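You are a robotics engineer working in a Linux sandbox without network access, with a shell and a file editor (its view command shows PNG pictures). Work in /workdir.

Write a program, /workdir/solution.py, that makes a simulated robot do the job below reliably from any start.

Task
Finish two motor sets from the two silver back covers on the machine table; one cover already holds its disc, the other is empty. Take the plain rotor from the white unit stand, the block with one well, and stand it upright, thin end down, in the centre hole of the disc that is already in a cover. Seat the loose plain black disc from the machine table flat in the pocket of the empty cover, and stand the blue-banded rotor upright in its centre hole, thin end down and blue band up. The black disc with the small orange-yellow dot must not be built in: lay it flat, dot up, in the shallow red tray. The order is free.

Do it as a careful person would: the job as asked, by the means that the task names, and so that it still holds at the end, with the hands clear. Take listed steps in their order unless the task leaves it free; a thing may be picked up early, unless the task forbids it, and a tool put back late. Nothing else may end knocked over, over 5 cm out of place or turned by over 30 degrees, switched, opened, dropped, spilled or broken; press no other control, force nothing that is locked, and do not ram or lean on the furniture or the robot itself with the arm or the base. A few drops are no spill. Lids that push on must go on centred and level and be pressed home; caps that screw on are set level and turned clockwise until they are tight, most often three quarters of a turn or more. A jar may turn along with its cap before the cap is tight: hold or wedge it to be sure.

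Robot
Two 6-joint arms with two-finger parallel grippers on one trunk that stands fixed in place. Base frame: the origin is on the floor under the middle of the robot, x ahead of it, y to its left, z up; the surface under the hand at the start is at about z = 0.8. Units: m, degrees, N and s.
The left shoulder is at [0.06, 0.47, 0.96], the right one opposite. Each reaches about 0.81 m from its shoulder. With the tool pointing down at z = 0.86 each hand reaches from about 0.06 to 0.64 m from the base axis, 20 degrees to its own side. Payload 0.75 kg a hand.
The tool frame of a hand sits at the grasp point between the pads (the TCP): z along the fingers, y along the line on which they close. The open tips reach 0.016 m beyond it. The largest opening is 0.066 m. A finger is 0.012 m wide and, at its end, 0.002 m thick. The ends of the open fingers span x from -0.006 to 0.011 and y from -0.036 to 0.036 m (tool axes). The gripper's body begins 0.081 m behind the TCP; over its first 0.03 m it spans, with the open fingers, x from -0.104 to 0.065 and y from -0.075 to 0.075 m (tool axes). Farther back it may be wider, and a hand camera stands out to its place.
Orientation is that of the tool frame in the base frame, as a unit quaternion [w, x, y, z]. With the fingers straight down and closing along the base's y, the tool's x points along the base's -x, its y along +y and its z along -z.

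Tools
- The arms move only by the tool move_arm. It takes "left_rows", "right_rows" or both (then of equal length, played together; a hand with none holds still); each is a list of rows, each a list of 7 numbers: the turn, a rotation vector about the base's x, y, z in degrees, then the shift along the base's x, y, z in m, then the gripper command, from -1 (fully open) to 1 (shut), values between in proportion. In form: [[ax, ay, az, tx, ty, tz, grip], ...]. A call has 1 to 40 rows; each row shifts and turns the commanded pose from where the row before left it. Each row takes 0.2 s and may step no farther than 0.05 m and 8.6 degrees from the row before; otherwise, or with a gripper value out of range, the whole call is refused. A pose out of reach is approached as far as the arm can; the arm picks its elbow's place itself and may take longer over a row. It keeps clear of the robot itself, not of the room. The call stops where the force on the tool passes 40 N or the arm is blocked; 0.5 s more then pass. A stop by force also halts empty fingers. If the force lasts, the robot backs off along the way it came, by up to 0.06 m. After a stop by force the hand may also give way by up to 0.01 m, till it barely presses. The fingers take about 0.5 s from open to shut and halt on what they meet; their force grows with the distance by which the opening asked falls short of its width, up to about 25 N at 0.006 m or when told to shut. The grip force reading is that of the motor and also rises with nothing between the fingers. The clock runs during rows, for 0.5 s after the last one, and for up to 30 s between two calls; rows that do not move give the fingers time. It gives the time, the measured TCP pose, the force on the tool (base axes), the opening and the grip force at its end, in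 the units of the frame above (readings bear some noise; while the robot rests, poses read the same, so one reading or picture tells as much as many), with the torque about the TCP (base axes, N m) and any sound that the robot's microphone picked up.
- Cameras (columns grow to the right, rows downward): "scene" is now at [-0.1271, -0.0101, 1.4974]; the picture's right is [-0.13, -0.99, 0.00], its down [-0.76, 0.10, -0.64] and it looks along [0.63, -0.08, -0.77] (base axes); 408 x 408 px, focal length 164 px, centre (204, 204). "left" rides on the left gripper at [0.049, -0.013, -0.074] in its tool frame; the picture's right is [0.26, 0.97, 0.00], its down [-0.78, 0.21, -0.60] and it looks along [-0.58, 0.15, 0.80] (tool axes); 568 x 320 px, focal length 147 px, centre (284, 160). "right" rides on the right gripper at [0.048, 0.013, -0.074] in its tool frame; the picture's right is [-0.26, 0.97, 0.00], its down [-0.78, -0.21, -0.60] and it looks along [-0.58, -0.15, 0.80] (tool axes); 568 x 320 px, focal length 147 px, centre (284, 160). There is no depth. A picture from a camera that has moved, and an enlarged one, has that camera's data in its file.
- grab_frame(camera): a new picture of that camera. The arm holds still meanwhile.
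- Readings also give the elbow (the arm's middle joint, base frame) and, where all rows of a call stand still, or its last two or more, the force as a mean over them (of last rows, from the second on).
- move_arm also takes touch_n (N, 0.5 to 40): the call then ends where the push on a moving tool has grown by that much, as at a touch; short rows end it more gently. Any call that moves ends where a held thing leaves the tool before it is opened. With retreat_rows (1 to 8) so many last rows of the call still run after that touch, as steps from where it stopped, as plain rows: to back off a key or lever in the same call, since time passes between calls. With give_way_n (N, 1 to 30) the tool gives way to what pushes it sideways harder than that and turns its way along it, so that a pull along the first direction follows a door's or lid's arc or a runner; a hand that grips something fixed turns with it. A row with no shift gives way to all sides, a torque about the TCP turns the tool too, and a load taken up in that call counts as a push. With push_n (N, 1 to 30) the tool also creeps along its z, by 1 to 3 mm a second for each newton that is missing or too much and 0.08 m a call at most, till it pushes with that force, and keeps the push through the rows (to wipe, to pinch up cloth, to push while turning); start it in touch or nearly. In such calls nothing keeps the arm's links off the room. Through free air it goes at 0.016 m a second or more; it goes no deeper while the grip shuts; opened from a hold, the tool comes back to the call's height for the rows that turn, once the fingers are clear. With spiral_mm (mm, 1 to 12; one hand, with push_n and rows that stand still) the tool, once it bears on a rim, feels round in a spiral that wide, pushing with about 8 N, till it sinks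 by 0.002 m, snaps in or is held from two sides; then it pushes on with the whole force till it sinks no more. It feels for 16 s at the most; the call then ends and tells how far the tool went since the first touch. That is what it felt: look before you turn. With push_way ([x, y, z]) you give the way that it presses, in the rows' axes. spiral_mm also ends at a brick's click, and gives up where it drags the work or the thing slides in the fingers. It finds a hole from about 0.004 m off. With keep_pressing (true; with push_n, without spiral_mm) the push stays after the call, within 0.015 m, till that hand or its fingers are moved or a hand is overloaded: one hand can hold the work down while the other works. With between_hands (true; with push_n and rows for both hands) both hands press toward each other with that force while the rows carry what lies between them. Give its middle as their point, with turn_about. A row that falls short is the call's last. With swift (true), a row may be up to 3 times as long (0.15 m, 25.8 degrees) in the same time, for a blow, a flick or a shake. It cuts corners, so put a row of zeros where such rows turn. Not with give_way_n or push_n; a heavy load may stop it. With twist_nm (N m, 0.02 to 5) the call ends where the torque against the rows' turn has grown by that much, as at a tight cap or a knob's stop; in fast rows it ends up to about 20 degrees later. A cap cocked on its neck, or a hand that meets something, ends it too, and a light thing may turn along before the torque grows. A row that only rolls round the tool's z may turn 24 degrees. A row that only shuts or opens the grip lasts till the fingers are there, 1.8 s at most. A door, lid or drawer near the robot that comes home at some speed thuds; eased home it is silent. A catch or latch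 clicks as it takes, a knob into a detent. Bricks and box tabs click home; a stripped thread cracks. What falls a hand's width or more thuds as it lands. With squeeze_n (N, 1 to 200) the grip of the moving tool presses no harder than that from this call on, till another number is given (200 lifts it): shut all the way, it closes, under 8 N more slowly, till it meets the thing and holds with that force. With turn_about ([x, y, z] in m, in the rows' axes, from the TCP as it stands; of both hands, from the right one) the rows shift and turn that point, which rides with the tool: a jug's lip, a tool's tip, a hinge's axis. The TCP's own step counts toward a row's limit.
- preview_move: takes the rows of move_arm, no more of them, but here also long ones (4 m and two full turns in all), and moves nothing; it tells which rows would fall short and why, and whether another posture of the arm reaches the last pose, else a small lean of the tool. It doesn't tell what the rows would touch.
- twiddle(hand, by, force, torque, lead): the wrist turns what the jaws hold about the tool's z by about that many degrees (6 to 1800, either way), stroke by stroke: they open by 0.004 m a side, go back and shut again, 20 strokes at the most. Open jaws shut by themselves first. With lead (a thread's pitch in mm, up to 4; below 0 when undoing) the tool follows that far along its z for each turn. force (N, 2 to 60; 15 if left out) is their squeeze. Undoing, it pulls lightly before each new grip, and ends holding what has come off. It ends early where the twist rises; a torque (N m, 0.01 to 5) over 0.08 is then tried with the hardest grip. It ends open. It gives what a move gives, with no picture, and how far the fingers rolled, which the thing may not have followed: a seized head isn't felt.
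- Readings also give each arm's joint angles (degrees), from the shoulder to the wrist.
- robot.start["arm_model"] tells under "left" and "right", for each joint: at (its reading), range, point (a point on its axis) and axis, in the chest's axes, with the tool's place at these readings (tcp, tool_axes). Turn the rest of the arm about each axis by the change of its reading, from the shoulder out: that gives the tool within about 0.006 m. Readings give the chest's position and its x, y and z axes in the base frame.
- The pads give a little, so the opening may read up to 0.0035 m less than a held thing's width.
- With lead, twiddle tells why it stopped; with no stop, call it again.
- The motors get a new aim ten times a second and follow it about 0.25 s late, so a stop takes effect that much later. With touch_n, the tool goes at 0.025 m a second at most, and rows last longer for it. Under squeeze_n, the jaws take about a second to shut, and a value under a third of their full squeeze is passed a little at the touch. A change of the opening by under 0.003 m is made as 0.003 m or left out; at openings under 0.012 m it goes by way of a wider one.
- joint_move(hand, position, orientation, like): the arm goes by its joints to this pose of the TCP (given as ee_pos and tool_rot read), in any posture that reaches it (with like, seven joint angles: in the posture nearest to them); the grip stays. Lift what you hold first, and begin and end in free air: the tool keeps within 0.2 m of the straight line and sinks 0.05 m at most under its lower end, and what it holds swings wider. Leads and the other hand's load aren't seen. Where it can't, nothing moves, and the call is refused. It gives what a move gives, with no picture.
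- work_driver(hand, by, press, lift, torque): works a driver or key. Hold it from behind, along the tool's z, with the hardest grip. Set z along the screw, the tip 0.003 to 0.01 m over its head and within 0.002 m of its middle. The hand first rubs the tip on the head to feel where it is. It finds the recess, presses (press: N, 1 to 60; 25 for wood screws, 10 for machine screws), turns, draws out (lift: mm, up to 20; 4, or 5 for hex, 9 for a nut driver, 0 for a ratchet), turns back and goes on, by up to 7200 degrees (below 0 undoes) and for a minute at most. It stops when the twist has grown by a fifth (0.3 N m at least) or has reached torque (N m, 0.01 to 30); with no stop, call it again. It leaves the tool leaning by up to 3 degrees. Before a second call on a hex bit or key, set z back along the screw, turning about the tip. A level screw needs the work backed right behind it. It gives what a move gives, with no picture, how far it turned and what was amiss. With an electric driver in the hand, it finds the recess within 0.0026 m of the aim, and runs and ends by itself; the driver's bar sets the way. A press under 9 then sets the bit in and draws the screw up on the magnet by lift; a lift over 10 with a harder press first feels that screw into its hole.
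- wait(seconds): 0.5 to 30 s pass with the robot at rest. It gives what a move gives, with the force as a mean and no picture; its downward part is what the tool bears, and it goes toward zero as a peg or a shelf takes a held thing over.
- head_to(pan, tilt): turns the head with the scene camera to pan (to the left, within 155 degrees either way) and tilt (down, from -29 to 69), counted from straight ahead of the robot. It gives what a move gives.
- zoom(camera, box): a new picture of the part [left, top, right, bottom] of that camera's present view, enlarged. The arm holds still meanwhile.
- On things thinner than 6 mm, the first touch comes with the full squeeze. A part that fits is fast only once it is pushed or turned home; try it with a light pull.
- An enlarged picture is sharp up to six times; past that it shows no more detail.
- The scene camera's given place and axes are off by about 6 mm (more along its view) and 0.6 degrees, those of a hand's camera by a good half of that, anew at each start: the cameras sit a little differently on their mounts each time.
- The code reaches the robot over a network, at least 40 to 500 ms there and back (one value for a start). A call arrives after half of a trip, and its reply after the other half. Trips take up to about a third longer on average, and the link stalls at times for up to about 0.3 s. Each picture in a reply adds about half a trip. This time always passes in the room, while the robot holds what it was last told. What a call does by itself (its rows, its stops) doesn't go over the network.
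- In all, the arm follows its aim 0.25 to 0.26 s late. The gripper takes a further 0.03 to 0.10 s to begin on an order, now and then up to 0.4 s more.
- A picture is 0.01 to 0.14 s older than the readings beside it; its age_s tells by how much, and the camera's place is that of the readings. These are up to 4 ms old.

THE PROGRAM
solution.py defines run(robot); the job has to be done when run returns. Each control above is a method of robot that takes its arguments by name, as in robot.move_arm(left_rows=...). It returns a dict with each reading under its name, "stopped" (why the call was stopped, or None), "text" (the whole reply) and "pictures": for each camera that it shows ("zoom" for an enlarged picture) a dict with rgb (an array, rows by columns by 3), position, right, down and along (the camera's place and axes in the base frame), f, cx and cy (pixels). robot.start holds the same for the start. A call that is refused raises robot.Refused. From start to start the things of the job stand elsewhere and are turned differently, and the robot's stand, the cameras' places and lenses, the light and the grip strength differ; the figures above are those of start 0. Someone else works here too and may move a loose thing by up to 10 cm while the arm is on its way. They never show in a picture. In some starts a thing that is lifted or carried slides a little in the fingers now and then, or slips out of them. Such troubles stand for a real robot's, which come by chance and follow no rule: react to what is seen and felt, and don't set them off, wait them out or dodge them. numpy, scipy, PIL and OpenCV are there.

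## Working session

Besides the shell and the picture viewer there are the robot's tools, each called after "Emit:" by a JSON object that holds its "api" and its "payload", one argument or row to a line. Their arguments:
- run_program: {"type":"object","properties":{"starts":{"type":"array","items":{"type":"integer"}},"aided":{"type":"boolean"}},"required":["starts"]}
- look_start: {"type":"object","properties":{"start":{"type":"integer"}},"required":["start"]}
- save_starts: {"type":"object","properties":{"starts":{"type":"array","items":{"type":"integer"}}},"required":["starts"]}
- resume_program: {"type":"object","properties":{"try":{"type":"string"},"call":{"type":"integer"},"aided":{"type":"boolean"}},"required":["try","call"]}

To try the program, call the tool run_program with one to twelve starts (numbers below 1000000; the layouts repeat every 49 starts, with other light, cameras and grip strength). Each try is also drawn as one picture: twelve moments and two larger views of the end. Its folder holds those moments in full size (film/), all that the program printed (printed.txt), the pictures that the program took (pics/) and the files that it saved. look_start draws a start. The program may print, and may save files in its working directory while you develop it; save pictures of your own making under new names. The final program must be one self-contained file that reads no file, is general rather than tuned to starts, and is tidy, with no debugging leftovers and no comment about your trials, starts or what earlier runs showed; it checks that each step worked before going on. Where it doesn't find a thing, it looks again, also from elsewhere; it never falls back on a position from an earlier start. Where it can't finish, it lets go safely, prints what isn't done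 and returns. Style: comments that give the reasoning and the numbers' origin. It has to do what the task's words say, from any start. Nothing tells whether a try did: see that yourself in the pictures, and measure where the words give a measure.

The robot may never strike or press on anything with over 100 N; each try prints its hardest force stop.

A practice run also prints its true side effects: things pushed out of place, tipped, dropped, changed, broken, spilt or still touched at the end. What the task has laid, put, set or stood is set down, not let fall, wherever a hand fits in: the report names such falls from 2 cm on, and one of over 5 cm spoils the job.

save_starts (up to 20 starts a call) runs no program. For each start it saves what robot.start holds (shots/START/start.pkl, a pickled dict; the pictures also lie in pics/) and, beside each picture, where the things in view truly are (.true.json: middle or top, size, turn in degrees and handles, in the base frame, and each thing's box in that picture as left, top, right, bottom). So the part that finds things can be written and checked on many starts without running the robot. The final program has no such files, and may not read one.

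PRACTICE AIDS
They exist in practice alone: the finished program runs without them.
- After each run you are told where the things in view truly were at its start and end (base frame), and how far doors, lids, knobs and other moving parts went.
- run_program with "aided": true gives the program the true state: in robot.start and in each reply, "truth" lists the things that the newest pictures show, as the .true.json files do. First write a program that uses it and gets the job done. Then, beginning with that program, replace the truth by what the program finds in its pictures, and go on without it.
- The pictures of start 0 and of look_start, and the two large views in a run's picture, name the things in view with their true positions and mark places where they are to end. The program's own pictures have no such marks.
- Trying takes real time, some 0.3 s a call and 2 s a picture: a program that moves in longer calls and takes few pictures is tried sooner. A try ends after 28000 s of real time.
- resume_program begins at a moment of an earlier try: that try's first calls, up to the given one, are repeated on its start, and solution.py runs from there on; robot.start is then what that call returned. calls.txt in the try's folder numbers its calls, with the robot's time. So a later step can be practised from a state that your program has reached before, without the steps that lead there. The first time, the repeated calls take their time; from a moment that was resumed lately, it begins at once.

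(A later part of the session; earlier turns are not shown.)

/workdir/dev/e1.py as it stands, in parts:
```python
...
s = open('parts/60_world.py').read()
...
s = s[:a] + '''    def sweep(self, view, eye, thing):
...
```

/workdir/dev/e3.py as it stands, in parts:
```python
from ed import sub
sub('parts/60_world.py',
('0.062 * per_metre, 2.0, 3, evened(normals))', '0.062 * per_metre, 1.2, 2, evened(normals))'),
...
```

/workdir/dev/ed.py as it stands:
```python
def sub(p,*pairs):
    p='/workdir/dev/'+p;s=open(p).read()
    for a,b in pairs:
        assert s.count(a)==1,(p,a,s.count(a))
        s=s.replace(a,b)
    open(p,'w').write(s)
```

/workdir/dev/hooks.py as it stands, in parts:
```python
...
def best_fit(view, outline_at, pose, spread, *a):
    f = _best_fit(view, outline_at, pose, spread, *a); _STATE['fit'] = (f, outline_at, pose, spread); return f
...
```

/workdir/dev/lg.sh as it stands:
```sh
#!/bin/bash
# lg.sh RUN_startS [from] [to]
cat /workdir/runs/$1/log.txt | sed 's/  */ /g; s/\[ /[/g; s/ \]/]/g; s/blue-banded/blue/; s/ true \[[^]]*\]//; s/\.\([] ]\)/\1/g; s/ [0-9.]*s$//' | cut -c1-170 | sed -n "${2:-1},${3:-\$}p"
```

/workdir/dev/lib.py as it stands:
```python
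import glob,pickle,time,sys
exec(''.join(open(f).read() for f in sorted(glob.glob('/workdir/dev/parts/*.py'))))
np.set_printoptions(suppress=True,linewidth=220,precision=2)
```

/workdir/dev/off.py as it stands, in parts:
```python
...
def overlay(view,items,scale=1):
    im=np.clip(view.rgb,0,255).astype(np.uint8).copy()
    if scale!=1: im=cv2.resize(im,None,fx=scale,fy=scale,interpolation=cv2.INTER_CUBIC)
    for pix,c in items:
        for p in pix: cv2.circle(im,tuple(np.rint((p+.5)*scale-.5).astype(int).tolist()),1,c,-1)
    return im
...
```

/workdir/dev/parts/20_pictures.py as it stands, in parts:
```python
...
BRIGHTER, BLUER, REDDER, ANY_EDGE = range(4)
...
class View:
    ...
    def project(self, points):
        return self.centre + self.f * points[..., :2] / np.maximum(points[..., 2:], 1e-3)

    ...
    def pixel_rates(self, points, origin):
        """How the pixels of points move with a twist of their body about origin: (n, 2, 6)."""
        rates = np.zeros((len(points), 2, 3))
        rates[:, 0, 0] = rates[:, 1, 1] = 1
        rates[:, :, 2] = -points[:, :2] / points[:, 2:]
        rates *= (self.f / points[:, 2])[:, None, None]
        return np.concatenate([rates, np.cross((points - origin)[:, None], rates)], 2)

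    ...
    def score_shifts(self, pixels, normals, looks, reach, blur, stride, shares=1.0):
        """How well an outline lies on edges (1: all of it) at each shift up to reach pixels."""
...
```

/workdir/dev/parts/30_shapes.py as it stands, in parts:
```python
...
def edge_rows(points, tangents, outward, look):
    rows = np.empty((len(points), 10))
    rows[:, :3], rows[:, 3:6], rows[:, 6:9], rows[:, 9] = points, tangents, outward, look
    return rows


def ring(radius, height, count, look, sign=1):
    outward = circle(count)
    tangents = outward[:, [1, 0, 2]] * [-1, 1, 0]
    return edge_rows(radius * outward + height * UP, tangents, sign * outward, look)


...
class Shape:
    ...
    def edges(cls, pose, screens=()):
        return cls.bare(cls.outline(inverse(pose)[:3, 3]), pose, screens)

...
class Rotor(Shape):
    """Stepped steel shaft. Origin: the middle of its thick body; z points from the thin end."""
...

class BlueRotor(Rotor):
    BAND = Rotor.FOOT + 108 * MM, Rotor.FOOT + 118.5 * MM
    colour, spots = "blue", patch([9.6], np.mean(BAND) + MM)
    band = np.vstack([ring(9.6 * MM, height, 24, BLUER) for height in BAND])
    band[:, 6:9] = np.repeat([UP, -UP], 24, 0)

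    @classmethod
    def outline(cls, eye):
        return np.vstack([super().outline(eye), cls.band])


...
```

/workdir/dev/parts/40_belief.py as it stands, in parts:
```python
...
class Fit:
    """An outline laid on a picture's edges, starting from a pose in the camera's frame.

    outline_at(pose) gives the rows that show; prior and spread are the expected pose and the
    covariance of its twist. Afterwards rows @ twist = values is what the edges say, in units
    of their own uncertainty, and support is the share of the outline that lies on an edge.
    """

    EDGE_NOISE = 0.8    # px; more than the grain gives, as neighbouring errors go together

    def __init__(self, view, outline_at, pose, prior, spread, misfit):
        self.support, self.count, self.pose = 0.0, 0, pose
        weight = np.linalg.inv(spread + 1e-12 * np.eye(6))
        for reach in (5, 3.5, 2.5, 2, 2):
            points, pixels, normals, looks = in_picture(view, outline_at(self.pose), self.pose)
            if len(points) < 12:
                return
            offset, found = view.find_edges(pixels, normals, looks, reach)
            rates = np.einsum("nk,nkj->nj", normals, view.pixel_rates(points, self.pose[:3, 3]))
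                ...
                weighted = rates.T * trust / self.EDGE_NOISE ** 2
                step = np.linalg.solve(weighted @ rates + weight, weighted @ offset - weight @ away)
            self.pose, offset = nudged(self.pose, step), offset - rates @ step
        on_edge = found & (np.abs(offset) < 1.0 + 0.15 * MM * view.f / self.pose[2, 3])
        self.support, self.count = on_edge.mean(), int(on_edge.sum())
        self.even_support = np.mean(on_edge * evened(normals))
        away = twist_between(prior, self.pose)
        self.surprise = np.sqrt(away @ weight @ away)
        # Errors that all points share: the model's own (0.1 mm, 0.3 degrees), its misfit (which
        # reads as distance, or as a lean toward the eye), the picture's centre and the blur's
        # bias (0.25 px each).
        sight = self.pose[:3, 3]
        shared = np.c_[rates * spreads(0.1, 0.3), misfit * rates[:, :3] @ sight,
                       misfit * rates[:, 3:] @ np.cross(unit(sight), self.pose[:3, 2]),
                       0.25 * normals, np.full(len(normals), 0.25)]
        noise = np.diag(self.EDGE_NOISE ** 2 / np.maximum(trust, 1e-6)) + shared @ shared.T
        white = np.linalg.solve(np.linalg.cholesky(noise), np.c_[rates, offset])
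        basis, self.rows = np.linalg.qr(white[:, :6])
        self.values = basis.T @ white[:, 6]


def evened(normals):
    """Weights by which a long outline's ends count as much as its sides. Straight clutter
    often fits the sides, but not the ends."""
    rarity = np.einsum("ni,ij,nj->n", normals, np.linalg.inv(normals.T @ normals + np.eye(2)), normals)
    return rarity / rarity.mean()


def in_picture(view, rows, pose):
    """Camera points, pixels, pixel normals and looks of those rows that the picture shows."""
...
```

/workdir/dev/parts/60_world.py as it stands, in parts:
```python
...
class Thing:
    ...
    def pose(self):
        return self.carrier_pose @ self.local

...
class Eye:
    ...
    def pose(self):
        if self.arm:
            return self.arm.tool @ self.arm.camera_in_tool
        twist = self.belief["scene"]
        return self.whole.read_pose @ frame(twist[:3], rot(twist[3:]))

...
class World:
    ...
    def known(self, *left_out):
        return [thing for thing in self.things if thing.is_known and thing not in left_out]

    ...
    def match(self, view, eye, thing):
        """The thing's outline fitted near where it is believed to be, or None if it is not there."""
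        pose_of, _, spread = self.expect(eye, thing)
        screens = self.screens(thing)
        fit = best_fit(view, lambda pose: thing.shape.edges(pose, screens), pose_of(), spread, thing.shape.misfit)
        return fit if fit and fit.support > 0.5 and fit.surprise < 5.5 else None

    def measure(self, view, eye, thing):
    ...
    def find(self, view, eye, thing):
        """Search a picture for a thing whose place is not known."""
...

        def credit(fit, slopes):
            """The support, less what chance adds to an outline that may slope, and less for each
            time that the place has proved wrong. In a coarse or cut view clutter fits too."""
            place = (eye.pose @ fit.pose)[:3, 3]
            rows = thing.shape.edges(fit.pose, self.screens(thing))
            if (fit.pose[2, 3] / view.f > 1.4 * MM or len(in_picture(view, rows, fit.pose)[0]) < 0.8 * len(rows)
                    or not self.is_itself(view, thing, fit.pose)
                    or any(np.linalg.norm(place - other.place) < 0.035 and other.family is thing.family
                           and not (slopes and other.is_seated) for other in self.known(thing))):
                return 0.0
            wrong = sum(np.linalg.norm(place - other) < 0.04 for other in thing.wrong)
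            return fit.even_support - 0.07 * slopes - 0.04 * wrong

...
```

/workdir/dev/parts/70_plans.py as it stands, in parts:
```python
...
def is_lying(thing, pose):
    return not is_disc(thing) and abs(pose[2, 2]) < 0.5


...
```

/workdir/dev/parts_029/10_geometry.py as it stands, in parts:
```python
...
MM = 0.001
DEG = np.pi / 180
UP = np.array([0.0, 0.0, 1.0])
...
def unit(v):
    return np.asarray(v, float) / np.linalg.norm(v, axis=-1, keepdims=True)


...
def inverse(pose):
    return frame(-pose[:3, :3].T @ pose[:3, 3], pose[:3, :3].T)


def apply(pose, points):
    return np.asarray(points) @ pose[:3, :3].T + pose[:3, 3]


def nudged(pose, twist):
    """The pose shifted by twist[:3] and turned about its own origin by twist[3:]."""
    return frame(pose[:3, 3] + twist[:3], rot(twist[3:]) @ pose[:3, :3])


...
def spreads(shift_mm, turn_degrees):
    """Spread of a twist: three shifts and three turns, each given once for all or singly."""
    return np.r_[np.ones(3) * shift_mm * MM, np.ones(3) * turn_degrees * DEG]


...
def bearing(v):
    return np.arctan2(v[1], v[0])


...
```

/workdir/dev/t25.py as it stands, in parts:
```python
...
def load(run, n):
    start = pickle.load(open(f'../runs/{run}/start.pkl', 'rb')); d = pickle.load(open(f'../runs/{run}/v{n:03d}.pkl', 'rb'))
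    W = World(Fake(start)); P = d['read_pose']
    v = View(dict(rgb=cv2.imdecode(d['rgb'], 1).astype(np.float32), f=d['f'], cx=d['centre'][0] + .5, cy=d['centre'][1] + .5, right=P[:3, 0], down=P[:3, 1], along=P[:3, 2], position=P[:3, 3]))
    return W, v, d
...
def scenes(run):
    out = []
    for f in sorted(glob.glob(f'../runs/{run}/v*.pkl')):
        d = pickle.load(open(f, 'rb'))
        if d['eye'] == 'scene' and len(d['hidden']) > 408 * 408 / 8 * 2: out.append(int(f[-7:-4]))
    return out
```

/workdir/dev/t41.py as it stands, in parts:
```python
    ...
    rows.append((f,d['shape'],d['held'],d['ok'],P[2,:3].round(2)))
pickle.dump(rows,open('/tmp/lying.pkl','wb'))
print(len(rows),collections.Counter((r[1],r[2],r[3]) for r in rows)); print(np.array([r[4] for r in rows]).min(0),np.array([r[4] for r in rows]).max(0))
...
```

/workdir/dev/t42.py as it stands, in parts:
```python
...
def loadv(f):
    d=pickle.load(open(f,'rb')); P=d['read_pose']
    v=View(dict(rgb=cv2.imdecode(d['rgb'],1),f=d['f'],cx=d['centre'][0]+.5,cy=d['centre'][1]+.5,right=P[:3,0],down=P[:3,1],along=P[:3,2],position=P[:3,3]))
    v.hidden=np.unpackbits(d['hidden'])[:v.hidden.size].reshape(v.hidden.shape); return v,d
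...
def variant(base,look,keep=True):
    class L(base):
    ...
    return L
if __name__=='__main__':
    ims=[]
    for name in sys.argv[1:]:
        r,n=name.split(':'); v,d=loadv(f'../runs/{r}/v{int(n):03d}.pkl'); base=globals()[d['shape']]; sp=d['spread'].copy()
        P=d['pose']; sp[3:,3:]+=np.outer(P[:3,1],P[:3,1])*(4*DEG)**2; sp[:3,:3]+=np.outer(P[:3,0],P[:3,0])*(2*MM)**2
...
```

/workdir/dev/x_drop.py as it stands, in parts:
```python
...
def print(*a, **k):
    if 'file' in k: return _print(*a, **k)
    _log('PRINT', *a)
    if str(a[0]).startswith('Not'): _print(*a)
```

View /tmp/m.png

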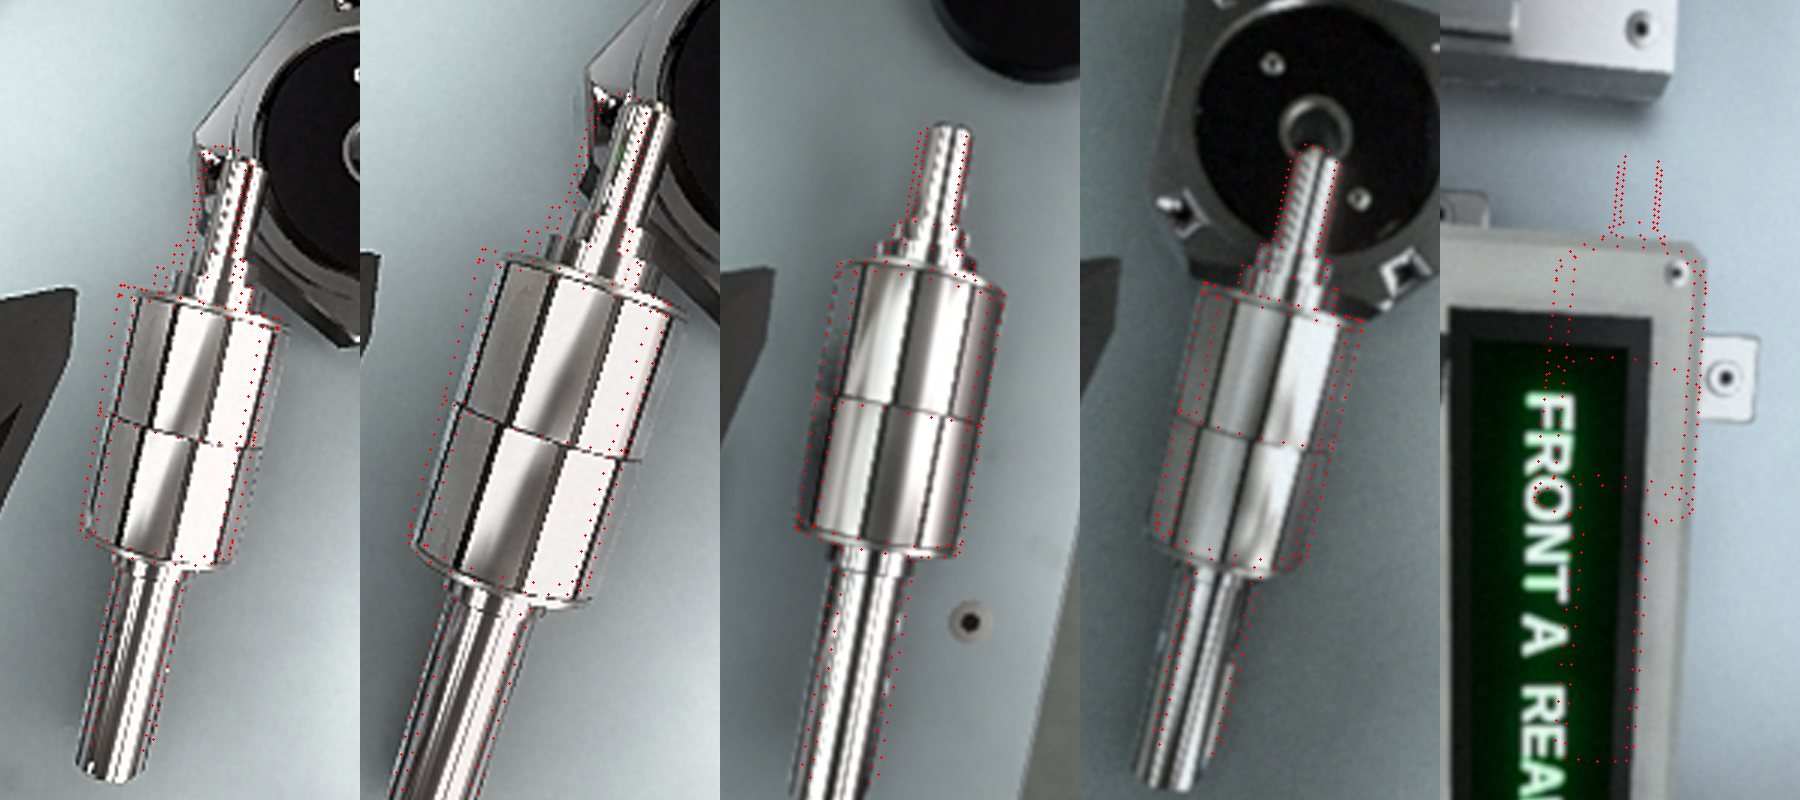

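```bash
cd /workdir/dev; cat > t43.py <<'E'
from t42 import *
ims=[]
for name in sys.argv[2:]:
    r,n=name.split(':'); v,d=loadv(f'../runs/{r}/v{int(n):03d}.pkl'); base=globals()[d['shape']]; sp=d['spread'].copy()
    P=d['pose']; sp[3:,3:]+=np.outer(P[:3,1],P[:3,1])*(4*DEG)**2+np.outer(P[:3,0],P[:3,0])*(2*DEG)**2; sp[:3,:3]+=np.outer(P[:3,0],P[:3,0])*(2*MM)**2
    out=[]
    sh=(base,variant(base,ANY_EDGE))[int(sys.argv[1])]
    rng=np.random.default_rng(1); L=np.linalg.cholesky(sp+1e-12*np.eye(6)); ol=lambda p:sh.edges(p,d['screens'])
    fits=[Fit(v,ol,nudged(P,L@rng.normal(size=6)*1.3),P,sp,sh.misfit) for _ in range(600)]
    fits=[f for f in fits if f.count>12]
    f=max(fits,key=lambda f:f.even_support-0.004*f.surprise**2)
    print(name,'%.2f/%.2f sur %.1f'%(f.support,f.even_support,f.surprise),np.sort([f.even_support for f in fits])[::-1][[0,2,5,10,30]], np.sqrt(np.diag(d['spread']))/np.repeat([MM,DEG],3))
    pix=in_picture(v,sh.edges(f.pose,d['screens']),f.pose)[1]; im=overlay(v,[(pix,(255,0,0))],3); c=(pix.mean(0)*3).astype(int)
    im=np.pad(im,((420,420),(200,200),(0,0)))[c[1]+20:c[1]+820,c[0]+20:c[0]+380]; ims.append(im)
cv2.imwrite('/tmp/m%s.png'%sys.argv[1],np.hstack(ims)[:,:,::-1])
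E
export OMP_NUM_THREADS=1; python3 t43.py 0 030_start2:16 030_start2:110 030_start24:23 030_start18:18 > /tmp/o0 & python3 t43.py 1 030_start2:16 030_start2:110 030_start24:23 030_start18:18; wait; cat /tmp/o0
```

```text
030_start2:16 0.49/0.44 sur 2.4 [0.45 0.42 0.38 0.34 0.31] [10.3   6.41  8.06  5.13  1.35  5.52]
030_start2:110 0.56/0.50 sur 3.9 [0.5  0.45 0.42 0.38 0.33] [4.74 4.42 3.12 0.92 0.87 1.79]
030_start24:23 0.48/0.40 sur 2.7 [0.4  0.39 0.35 0.33 0.28] [6.53 6.16 1.95 0.99 0.7  5.22]
030_start18:18 0.48/0.44 sur 2.6 [0.44 0.36 0.32 0.3  0.26] [9.75 5.41 7.61 5.15 1.22 5.48]
030_start2:16 0.41/0.40 sur 1.7 [0.43 0.42 0.4  0.37 0.31] [10.3   6.41  8.06  5.13  1.35  5.52]
030_start2:110 0.47/0.44 sur 2.7 [0.46 0.44 0.42 0.39 0.33] [4.74 4.42 3.12 0.92 0.87 1.79]
030_start24:23 0.55/0.50 sur 2.5 [0.5  0.46 0.39 0.34 0.29] [6.53 6.16 1.95 0.99 0.7  5.22]
030_start18:18 0.44/0.42 sur 1.2 [0.43 0.41 0.33 0.31 0.27] [9.75 5.41 7.61 5.15 1.22 5.48]
```

View /tmp/m0.png

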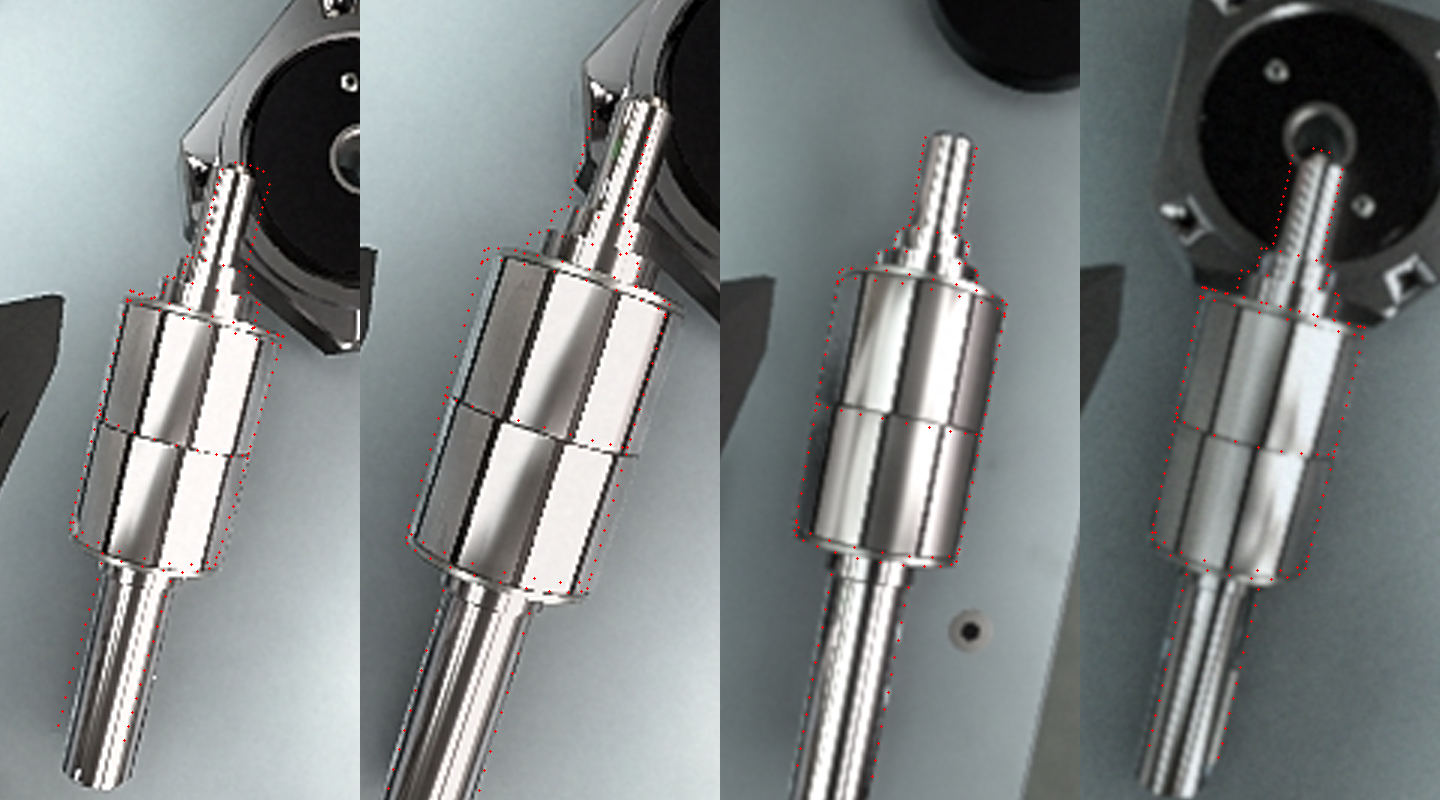

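```bash
cd /workdir/dev; cat > t44.py <<'E'
from t42 import *
from scipy.optimize import minimize
v,d=loadv('../runs/030_start2/v016.pkl')
for t in d['truth']:
    if 'rotor' in t['name']: print(t)
P=d['pose']; print(d['read_pose']@P, inverse(P)[:3,3])
ims=[]
for name in ('030_start2:16','030_start18:18','030_start24:23'):
    r,n=name.split(':'); v,d=loadv(f'../runs/{r}/v{int(n):03d}.pkl'); P=d['pose']
    axis=view_pts=v.project(apply(P,np.outer(np.array([0,24,36,67,98,104,160])*MM+Rotor.FOOT,UP)))
    pix=in_picture(v,Rotor.edges(P),P)[1]; im=overlay(v,[(pix,(255,0,0)),(axis,(0,255,0))],3); c=(pix.mean(0)*3).astype(int)
    im=np.pad(im,((520,520),(200,200),(0,0)))[c[1]+120:c[1]+1020,c[0]+20:c[0]+380]; ims.append(im)
cv2.imwrite('/tmp/m.png',np.hstack(ims)[:,:,::-1])
E
python3 t44.py
```

```text
{'name': 'rotor', 'centre': [0.455, 0.278, 0.822], 'size': [0.04, 0.04, 0.16], 'yaw': -167.0, 'tilt': 96, 'foot_top_z': [0.786, 0.857]}
{'name': 'blue banded rotor', 'centre': [0.505, -0.303, 0.82], 'size': [0.04, 0.04, 0.16], 'yaw': -90.0, 'tilt': 90, 'foot_top_z': [0.797, 0.843]}
[[ 0.05 -0.89 -0.45  0.46]
 [-0.08 -0.45  0.89  0.26]
 [-1.   -0.01 -0.09  0.83]
 [ 0.    0.    0.    1.  ]] [-0.19 -0.01 -0.01]
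```

View /tmp/m.png

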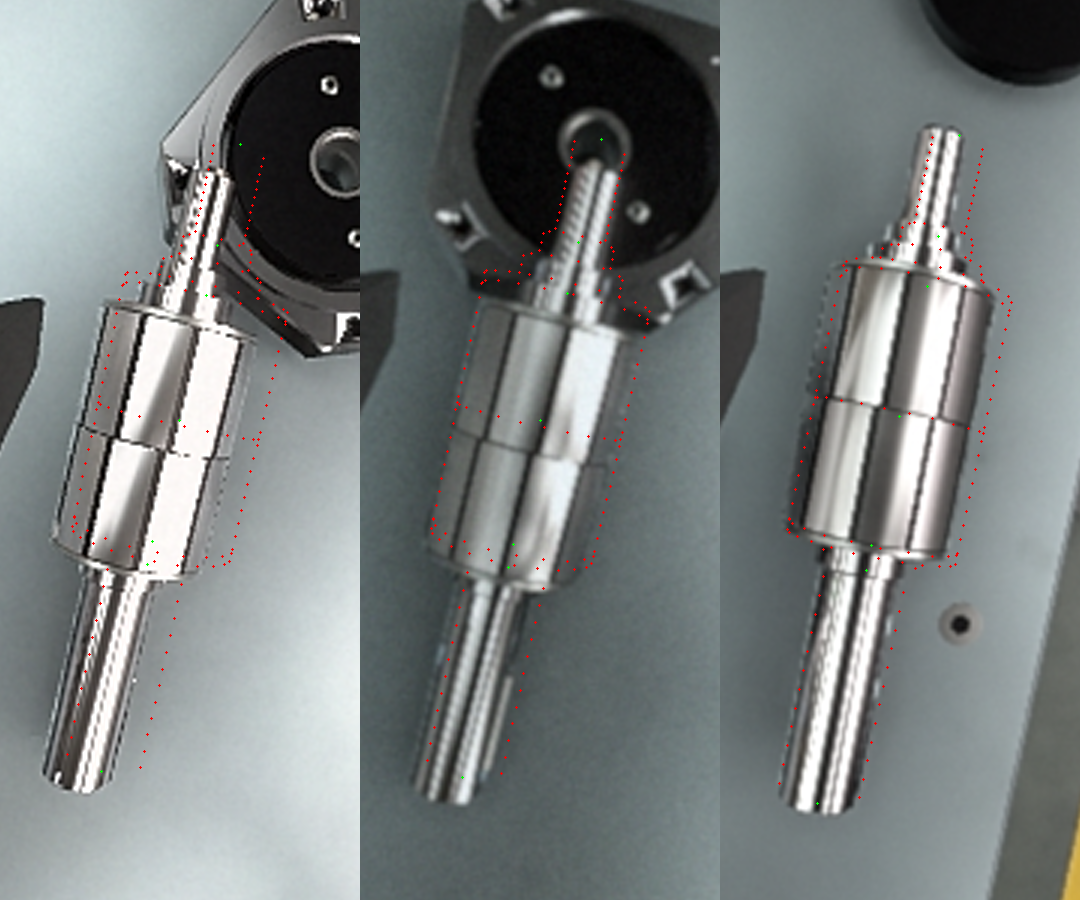

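```bash
cd /workdir/dev; cat > t45.py <<'E'
from t42 import *
import lib
tips=np.vstack([ring(6*MM,Rotor.FOOT+0.7*MM,24,ANY_EDGE),ring(9.5*MM,Rotor.FOOT+159.3*MM,24,ANY_EDGE)])
def mk(tip,horizon):
    class L(Rotor):
        @classmethod
        def outline(cls,eye):
            rows=[Rotor.outline(eye)]
            if tip: rows.append(tips[(eye[2]-tips[:,2])*tips[:,2]<0])
            if horizon: rows=rows+[variant(Rotor,ANY_EDGE).outline(eye)[len(rows[0]):]]
            return np.vstack(rows)
    return L
def quiet_rows(eye,off=3*MM):
    radii,heights=Rotor.flank[:,:1]+off,Rotor.flank[:,2:3]; g=np.arccos(np.minimum(radii/np.hypot(eye[0],eye[1]),1)); rows=[]
    for a in (bearing(eye)-g,bearing(eye)+g):
        o=np.c_[np.cos(a),np.sin(a),0*a]; rows.append(edge_rows(radii*o+heights*UP,UP,o,ANY_EDGE))
    return np.vstack(rows)
def noise_at(v,pose):
    _,px,n,lk=in_picture(v,quiet_rows(inverse(pose)[:3,3]),pose)
    return v.score_shifts(px,n,lk,0,1.2,1)[0][0,0] if len(px) else 0
def search2(view,outline_at,pose,spread,quiet,even,tries=80):
    points = in_picture(view, outline_at(pose), pose)[0]
    if len(points) < 12: return []
    rates = view.pixel_rates(points, pose[:3, 3]); mean_rate = rates.mean(0)
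    shift_cov = mean_rate @ spread @ mean_rate.T + np.eye(2); by_shift = spread @ mean_rate.T @ np.linalg.inv(shift_cov)
    rest = spread - by_shift @ mean_rate @ spread; values, vectors = np.linalg.eigh(rest); root = vectors * np.sqrt(np.maximum(values, 0))
    change = np.sqrt(((rates @ root) ** 2).sum() / len(points)); blur = 2.0 if view.f / pose[2, 3] > 2000 else 1.2
    reach = min(3.5 * np.sqrt(np.linalg.eigvalsh(shift_cov)[1]) + 2, 160)
    draws = np.random.default_rng(0).normal(size=(int(np.clip(4 * change ** 2, 1, tries)), 6)); draws[0] = 0; found = []
    for draw in draws:
        guess = nudged(pose, root @ draw); _, pixels, normals, looks = in_picture(view, outline_at(guess), guess)
        if len(pixels) < 0.6 * len(points): continue
        scores, shifts = view.score_shifts(pixels, normals, looks, reach, blur, round(blur), evened(normals) if even else 1.0)
        if quiet:
            _,px,n,lk=in_picture(view,quiet_rows(inverse(guess)[:3,3]),guess)
            if len(px): scores-=quiet*view.score_shifts(px,n,lk,reach,blur,round(blur))[0]
        scores -= 0.004 * ((shifts @ np.linalg.inv(shift_cov)) * shifts).sum(-1)
        best = np.unravel_index(scores.argmax(), scores.shape); found.append((scores[best], nudged(guess, by_shift @ shifts[best])))
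    return sorted(found, key=lambda entry: -entry[0])
def fit2(v,sh,sc,P,sp,quiet,even,tries=80):
    ol=lambda p:sh.edges(p,sc)
    fits=[Fit(v,ol,g,P,sp,sh.misfit) for _,g in search2(v,ol,P,sp,quiet,even,tries)[:6]]; fits=[f for f in fits if f.count>=12]
    return max(fits,key=lambda f:(f.even_support if even else f.support)-0.004*f.surprise**2-(quiet*noise_at(v,f.pose) if quiet else 0),default=None)
if __name__=='__main__':
    ims=[]
    for name in sys.argv[1:]:
        r,n=name.split(':'); v,d=loadv(f'../runs/{r}/v{int(n):03d}.pkl'); sp=d['spread'].copy(); P=d['pose']; out=[]
        sp[3:,3:]+=np.outer(P[:3,1],P[:3,1])*(3*DEG)**2; sp[:3,:3]+=np.outer(P[:3,0],P[:3,0])*(2*MM)**2
        for tip,hor,q,e in ((0,0,0,0),(1,0,0,1),(1,1,0,1),(1,1,.5,1),(1,0,.5,1)):
            sh=mk(tip,hor); f=fit2(v,sh,d['screens'],P,sp,q,e); out.append('%.2f/%.2f q%.2f'%(f.support,f.even_support,noise_at(v,f.pose)))
        pix=in_picture(v,sh.edges(f.pose,d['screens']),f.pose)[1]; im=overlay(v,[(pix,(255,0,0))],3); c=(pix.mean(0)*3).astype(int)
        im=np.pad(im,((520,520),(200,200),(0,0)))[c[1]+120:c[1]+1020,c[0]+20:c[0]+380]; ims.append(im); print(name,out)
    cv2.imwrite('/tmp/m.png',np.hstack(ims)[:,:,::-1])
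E
python3 t45.py 030_start2:16 030_start2:110 030_start24:23 030_start18:18
```

```text
030_start2:16 ['0.38/0.36 q0.35', '0.38/0.37 q0.32', '0.51/0.48 q0.29', '0.47/0.45 q0.10', '0.46/0.45 q0.07']
030_start2:110 ['0.47/0.43 q0.26', '0.46/0.44 q0.30', '0.48/0.45 q0.24', '0.48/0.45 q0.24', '0.42/0.40 q0.22']
030_start24:23 ['0.54/0.49 q0.13', '0.50/0.46 q0.12', '0.46/0.42 q0.12', '0.46/0.42 q0.12', '0.49/0.45 q0.12']
030_start18:18 ['0.49/0.47 q0.23', '0.43/0.41 q0.22', '0.44/0.40 q0.22', '0.41/0.37 q0.17', '0.42/0.39 q0.22']
```

View /tmp/m.png

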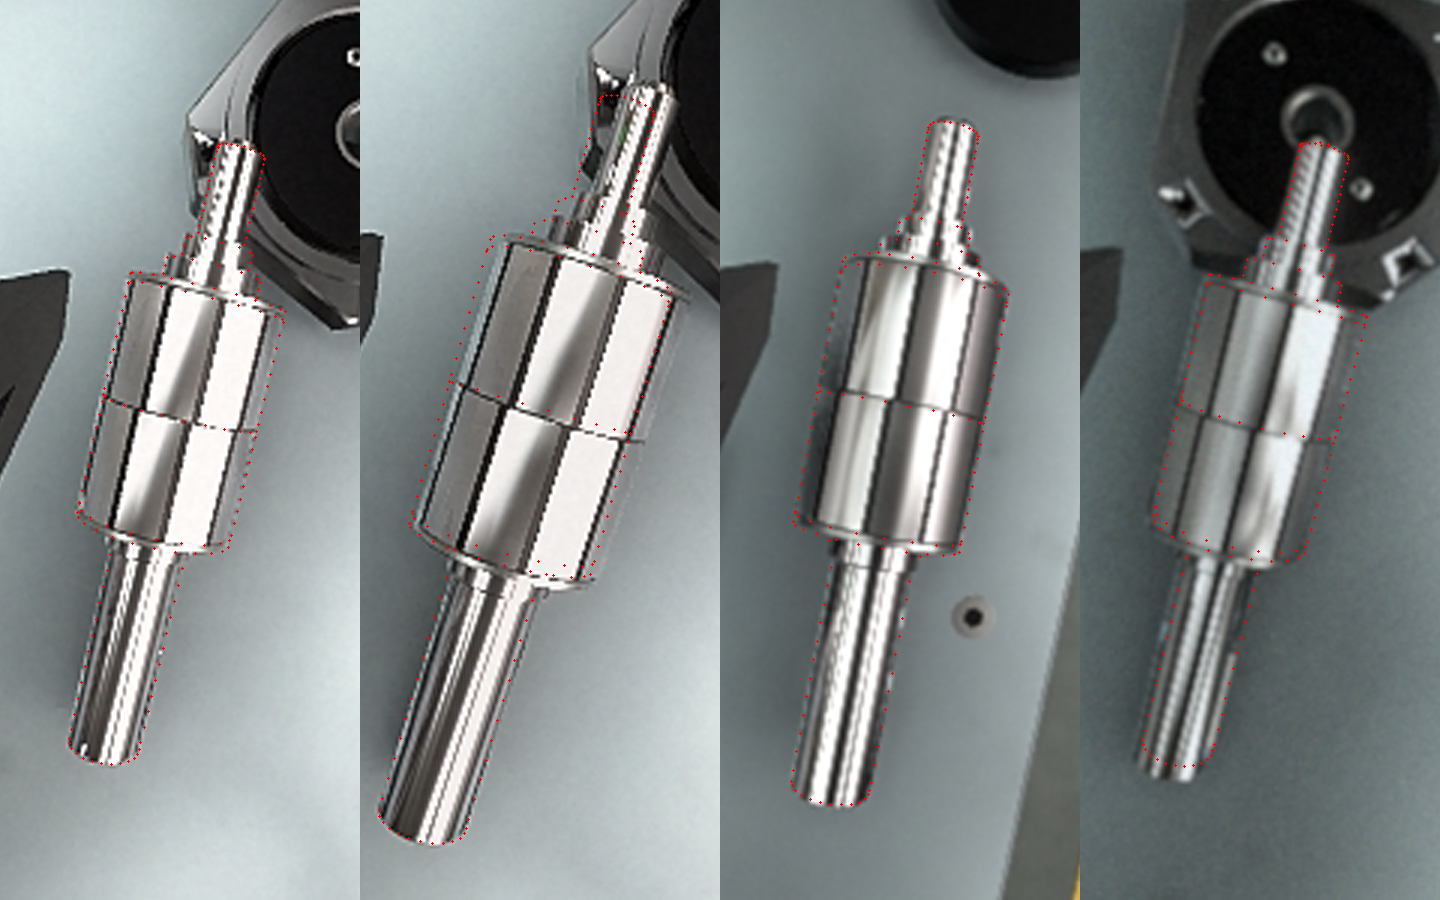

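```bash
cd /workdir/dev; for x in 025_start11:013 025_start13:015 025_start13:054 026_start16:022 026_start22:013 026_start22:025 028_start22:032 029_start3:018; do ./lg.sh ${x%:*} | grep "v${x#*:} "; done; cat > t46.py <<'E'
from t45 import *
rows=pickle.load(open('/tmp/lying.pkl','rb'))[int(sys.argv[1])::2]; out=[]
class B(BlueRotor):
    @classmethod
    def outline(cls,eye): return np.vstack([BlueRotor.outline(eye),tips[(eye[2]-tips[:,2])*tips[:,2]<0]])
for f,shape,held,ok,_ in rows:
    v,d=loadv(f); r=[]
    for sh in ((BlueRotor,B) if shape=='BlueRotor' else (Rotor,mk(1,0))):
        ft=best_fit(v,lambda p:sh.edges(p,d['screens']),d['pose'],d['spread'],sh.misfit); r.append(ft)
    if all(r): out.append((f,shape,held,ok,r[0].support,r[1].support,np.linalg.norm((r[0].pose-r[1].pose)[:3,3])*1e3))
pickle.dump(out,open('/tmp/o%s.pkl'%sys.argv[1],'wb'))
E
export OMP_NUM_THREADS=1; python3 t46.py 0 & python3 t46.py 1; wait; python3 -c "
import pickle,numpy as np
o=pickle.load(open('/tmp/o0.pkl','rb'))+pickle.load(open('/tmp/o1.pkl','rb'))
for k in sorted({x[1:4] for x in o}):
    a=np.array([x[4:] for x in o if x[1:4]==k]); print(k,len(a),np.percentile(a,[0,5,25,50,90,100],axis=0).T.round(2).tolist())"
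```

```text
 54.1 c33 v013 left blue rotor FAIL f882 sup 0.09 n 21 sur 1.0 err [5 5.1 0] tilt 90.0/90
 69.9 c35 v015 left blue rotor FAIL f883 sup 0.10 n 22 sur 1.3 err [-4 0.8 0] tilt 90.0/90
 180.8 c103 v054 right blue rotor FAIL f403 sup 0.56 n 102 sur 6.1 err [-6.9 2.5 -0] tilt 89.9/90
 103.5 c55 v022 right blue rotor FAIL f429 sup 0.40 n 72 sur 2.3 err [1 2.4 -0] tilt 90.0/90
 57.6 c34 v013 left blue rotor FAIL f882 sup 0.05 n 12 sur 0.5 err [-6.5 -3 0] tilt 90.0/90
 92.5 c53 v025 right blue rotor FAIL f407 sup 0.14 n 26 sur 1.8 err [-1.3 2.2 0] tilt 90.0/90
 123.8 c73 v032 right blue rotor FAIL f405 sup 0.18 n 33 sur 1.8 err [-0.9 2.1 0] tilt 90.0/90
 98.8 c46 v018 right blue rotor FAIL f310 None err [14.1 66.5 0] tilt 90.0/90
('BlueRotor', False, False) 8 [[0.06, 0.07, 0.1, 0.13, 0.45, 0.56], [0.06, 0.06, 0.09, 0.15, 0.45, 0.63], [0.0, 0.0, 0.01, 0.18, 2.42, 3.38]]
('BlueRotor', False, True) 221 [[0.51, 0.57, 0.67, 0.7, 0.78, 0.91], [0.47, 0.58, 0.67, 0.7, 0.77, 0.89], [0.0, 0.0, 0.04, 0.1, 0.34, 13.9]]
('BlueRotor', True, True) 50 [[0.59, 0.63, 0.68, 0.71, 0.75, 0.78], [0.58, 0.62, 0.68, 0.71, 0.75, 0.77], [0.02, 0.02, 0.06, 0.12, 0.32, 0.85]]
('Rotor', False, False) 29 [[0.22, 0.3, 0.38, 0.43, 0.47, 0.48], [0.22, 0.25, 0.38, 0.4, 0.44, 0.5], [0.02, 0.15, 0.77, 1.62, 5.67, 24.25]]
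('Rotor', False, True) 33 [[0.52, 0.53, 0.62, 0.67, 0.77, 0.78], [0.54, 0.55, 0.63, 0.67, 0.78, 0.8], [0.02, 0.04, 0.15, 0.28, 0.78, 1.87]]
('Rotor', True, True) 8 [[0.6, 0.61, 0.62, 0.66, 0.73, 0.77], [0.59, 0.59, 0.6, 0.64, 0.74, 0.82], [0.05, 0.05, 0.1, 0.3, 0.94, 1.31]]
```

```bash
cd /workdir/dev; cat > e1.py <<'E'
from ed import sub
sub('parts/40_belief.py',
('''        # Errors that all points share: the model's own (0.1 mm, 0.3 degrees), its misfit (which
        # reads as distance, or as a lean toward the eye), the picture's centre and the blur's
        # bias (0.25 px each).
        sight = self.pose[:3, 3]
        shared = np.c_[rates * spreads(0.1, 0.3), misfit * rates[:, :3] @ sight,''',
'''        # Errors that all points share: the model's own (more if it may have caught on reflections),
        # its misfit (which reads as distance, or as a lean toward the eye), the picture's centre
        # and the blur's bias (0.25 px each).
        sight, own = self.pose[:3, 3], spreads(0.1, 0.3) if self.support > self.FIRM else spreads(2, 2)
        shared = np.c_[rates * own, misfit * rates[:, :3] @ sight,'''),
('''    EDGE_NOISE = 0.8    # px; more than the grain gives, as neighbouring errors go together
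''','''    EDGE_NOISE = 0.8    # px; more than the grain gives, as neighbouring errors go together
    FIRM = 0.5          # a support that chance hardly gives
'''))
sub('parts/60_world.py',
('''        return fit if fit and fit.support > 0.5 and fit.surprise < 5.5 else None
''','''        # Lying, a bare rotor mirrors the table, so that its flanks may not show at all.
        least = 0.33 if thing is self.plain_rotor and is_lying(thing, thing.pose) else Fit.FIRM
        return fit if fit and fit.support > least and fit.surprise < 5.5 else None
'''),
('''                    or any(np.linalg.norm(place - other.place) < 0.035 and other.family is thing.family
                           and not (slopes and other.is_seated) for other in self.known(thing))):
''','''                    or any(is_mistaken(other, place) for other in self.known(thing) if other.family is thing.family)):
'''),
('''        def credit(fit, slopes):
''','''        def is_mistaken(twin, place):
            """A disc may lie on a seated one, but then not on the same line of sight."""
            if twin.is_seated:
                return np.linalg.norm(np.cross(twin.place - place, unit(place - eye.pose[:3, 3]))) < 8 * MM
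            return np.linalg.norm(twin.place - place) < 0.035

        def credit(fit, slopes):
'''))
E
python3 e1.py; cat > t47.py <<'E'
from t35 import *
run,n=sys.argv[1],int(sys.argv[2]); W,v,d=load(run,n); eye=W.eyes[None]
for th in W.things: W.find(v,eye,th); print(th.name, th.place*1e3 if th.is_known else None, th.is_known and th.pose[:3,2])
cv2.imwrite('/tmp/m.png',np.clip(v.rgb,0,255).astype(np.uint8)[:,:,::-1])
pickle.dump((W.belief.mean,[(t.name,t.pose if t.is_known else None,t.host and t.host.name) for t in W.things]),open('/tmp/scene.pkl','wb'))
E
python3 -c "
from t25 import *
print(scenes('030_start28'))"; ./lg.sh 030_start28 | grep -n "599.0 c278" | head -3;  ./lg.sh 030_start18 | head -3
```

```text
[9, 24, 45, 89, 94, 107, 123, 129, 135, 141, 171, 176, 181, 188, 195, 202, 209, 222, 236, 252]
352: 599.0 c278 v123 scene stand ok f976 sup 0.99 n 95 sur 0.2 err [2.2 4.1 -0] tilt 0.3/0
353: 599.0 c278 v124 scene tray ok f976 sup 1.00 n 78 sur 0.4 err [5.3 5.3 -0] tilt 0.1/0
354: 599.0 c278 v125 scene filled cover ok f976 sup 0.71 n 51 sur 0.6 err [0.7 4.4 -0.2] tilt 0.1/0
 5.6 c1 travel right to [330 -440 1040] miss [0.5 0.6 0.6 0.1 -0.2 0.1] q [6.4 -16.4 111 0.1 85.2 6.2] zero [0 0 0 0 0 0]
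 5.6 c2 fingers right True [-2.9 2.3 0.6 -0.1 0.2 -0.1]
 11.4 c3 travel left to [330 440 1040] miss [1.1 0.9 0.7 0.1 0 0.2] q [6.2 -16.1 110.8 -0.1 85.4 6.3] zero [0 0 0 0 0 0]
```

```bash
cd /workdir/dev; python3 t47.py 030_start28 123; cp /tmp/m.png /tmp/m1.png; ./lg.sh 030_start18 | grep -m3 " v0"; python3 - <<'E'
import cv2,glob
print(sorted(glob.glob('/workdir/runs/030_start18/pics/*.png'))[:12])
E
```

```text
stand [530.39 116.42 799.99] [-0.  0.  1.]
tray [ 724.93 -172.93  800.  ] [-0.  0.  1.]
filled cover [472.66 283.93 799.98] [-0.  0.  1.]
empty cover None False
built-in disc [473.42 282.77 822.03] [-0.  0.  1.]
plain disc [459.81 -40.07 859.29] [-0.05 -0.04  1.  ]
dotted disc [617.16 -65.11 823.59] [ 0.01 -0.47  0.88]
blue-banded rotor [ 545.6  -110.67  826.21] [ 0.72 -0.68 -0.12]
plain rotor None False
 36.1 c10 v001 right plain rotor ok f210 sup 0.79 n 68 sur 0.8 err [14.5 -11 -0] tilt 0.0/0
 36.1 c11 v002 right empty cover ok f537 sup 0.96 n 138 sur 3.1 err [7 -6.5 -0] tilt 0.0/0
 36.1 c12 v003 right blue rotor ok f495 sup 0.78 n 141 sur 3.7 err [5.4 -3.9 0.1] tilt 90.0/90
['/workdir/runs/030_start18/pics/000_left.png', '/workdir/runs/030_start18/pics/000_right.png', '/workdir/runs/030_start18/pics/000_scene.png', '/workdir/runs/030_start18/pics/003_zoom.png', '/workdir/runs/030_start18/pics/006_zoom.png', '/workdir/runs/030_start18/pics/007_scene.png', '/workdir/runs/030_start18/pics/008_zoom.png', '/workdir/runs/030_start18/pics/009_zoom.png', '/workdir/runs/030_start18/pics/010_zoom.png', '/workdir/runs/030_start18/pics/013_zoom.png', '/workdir/runs/030_start18/pics/014_zoom.png', '/workdir/runs/030_start18/pics/015_zoom.png']
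```

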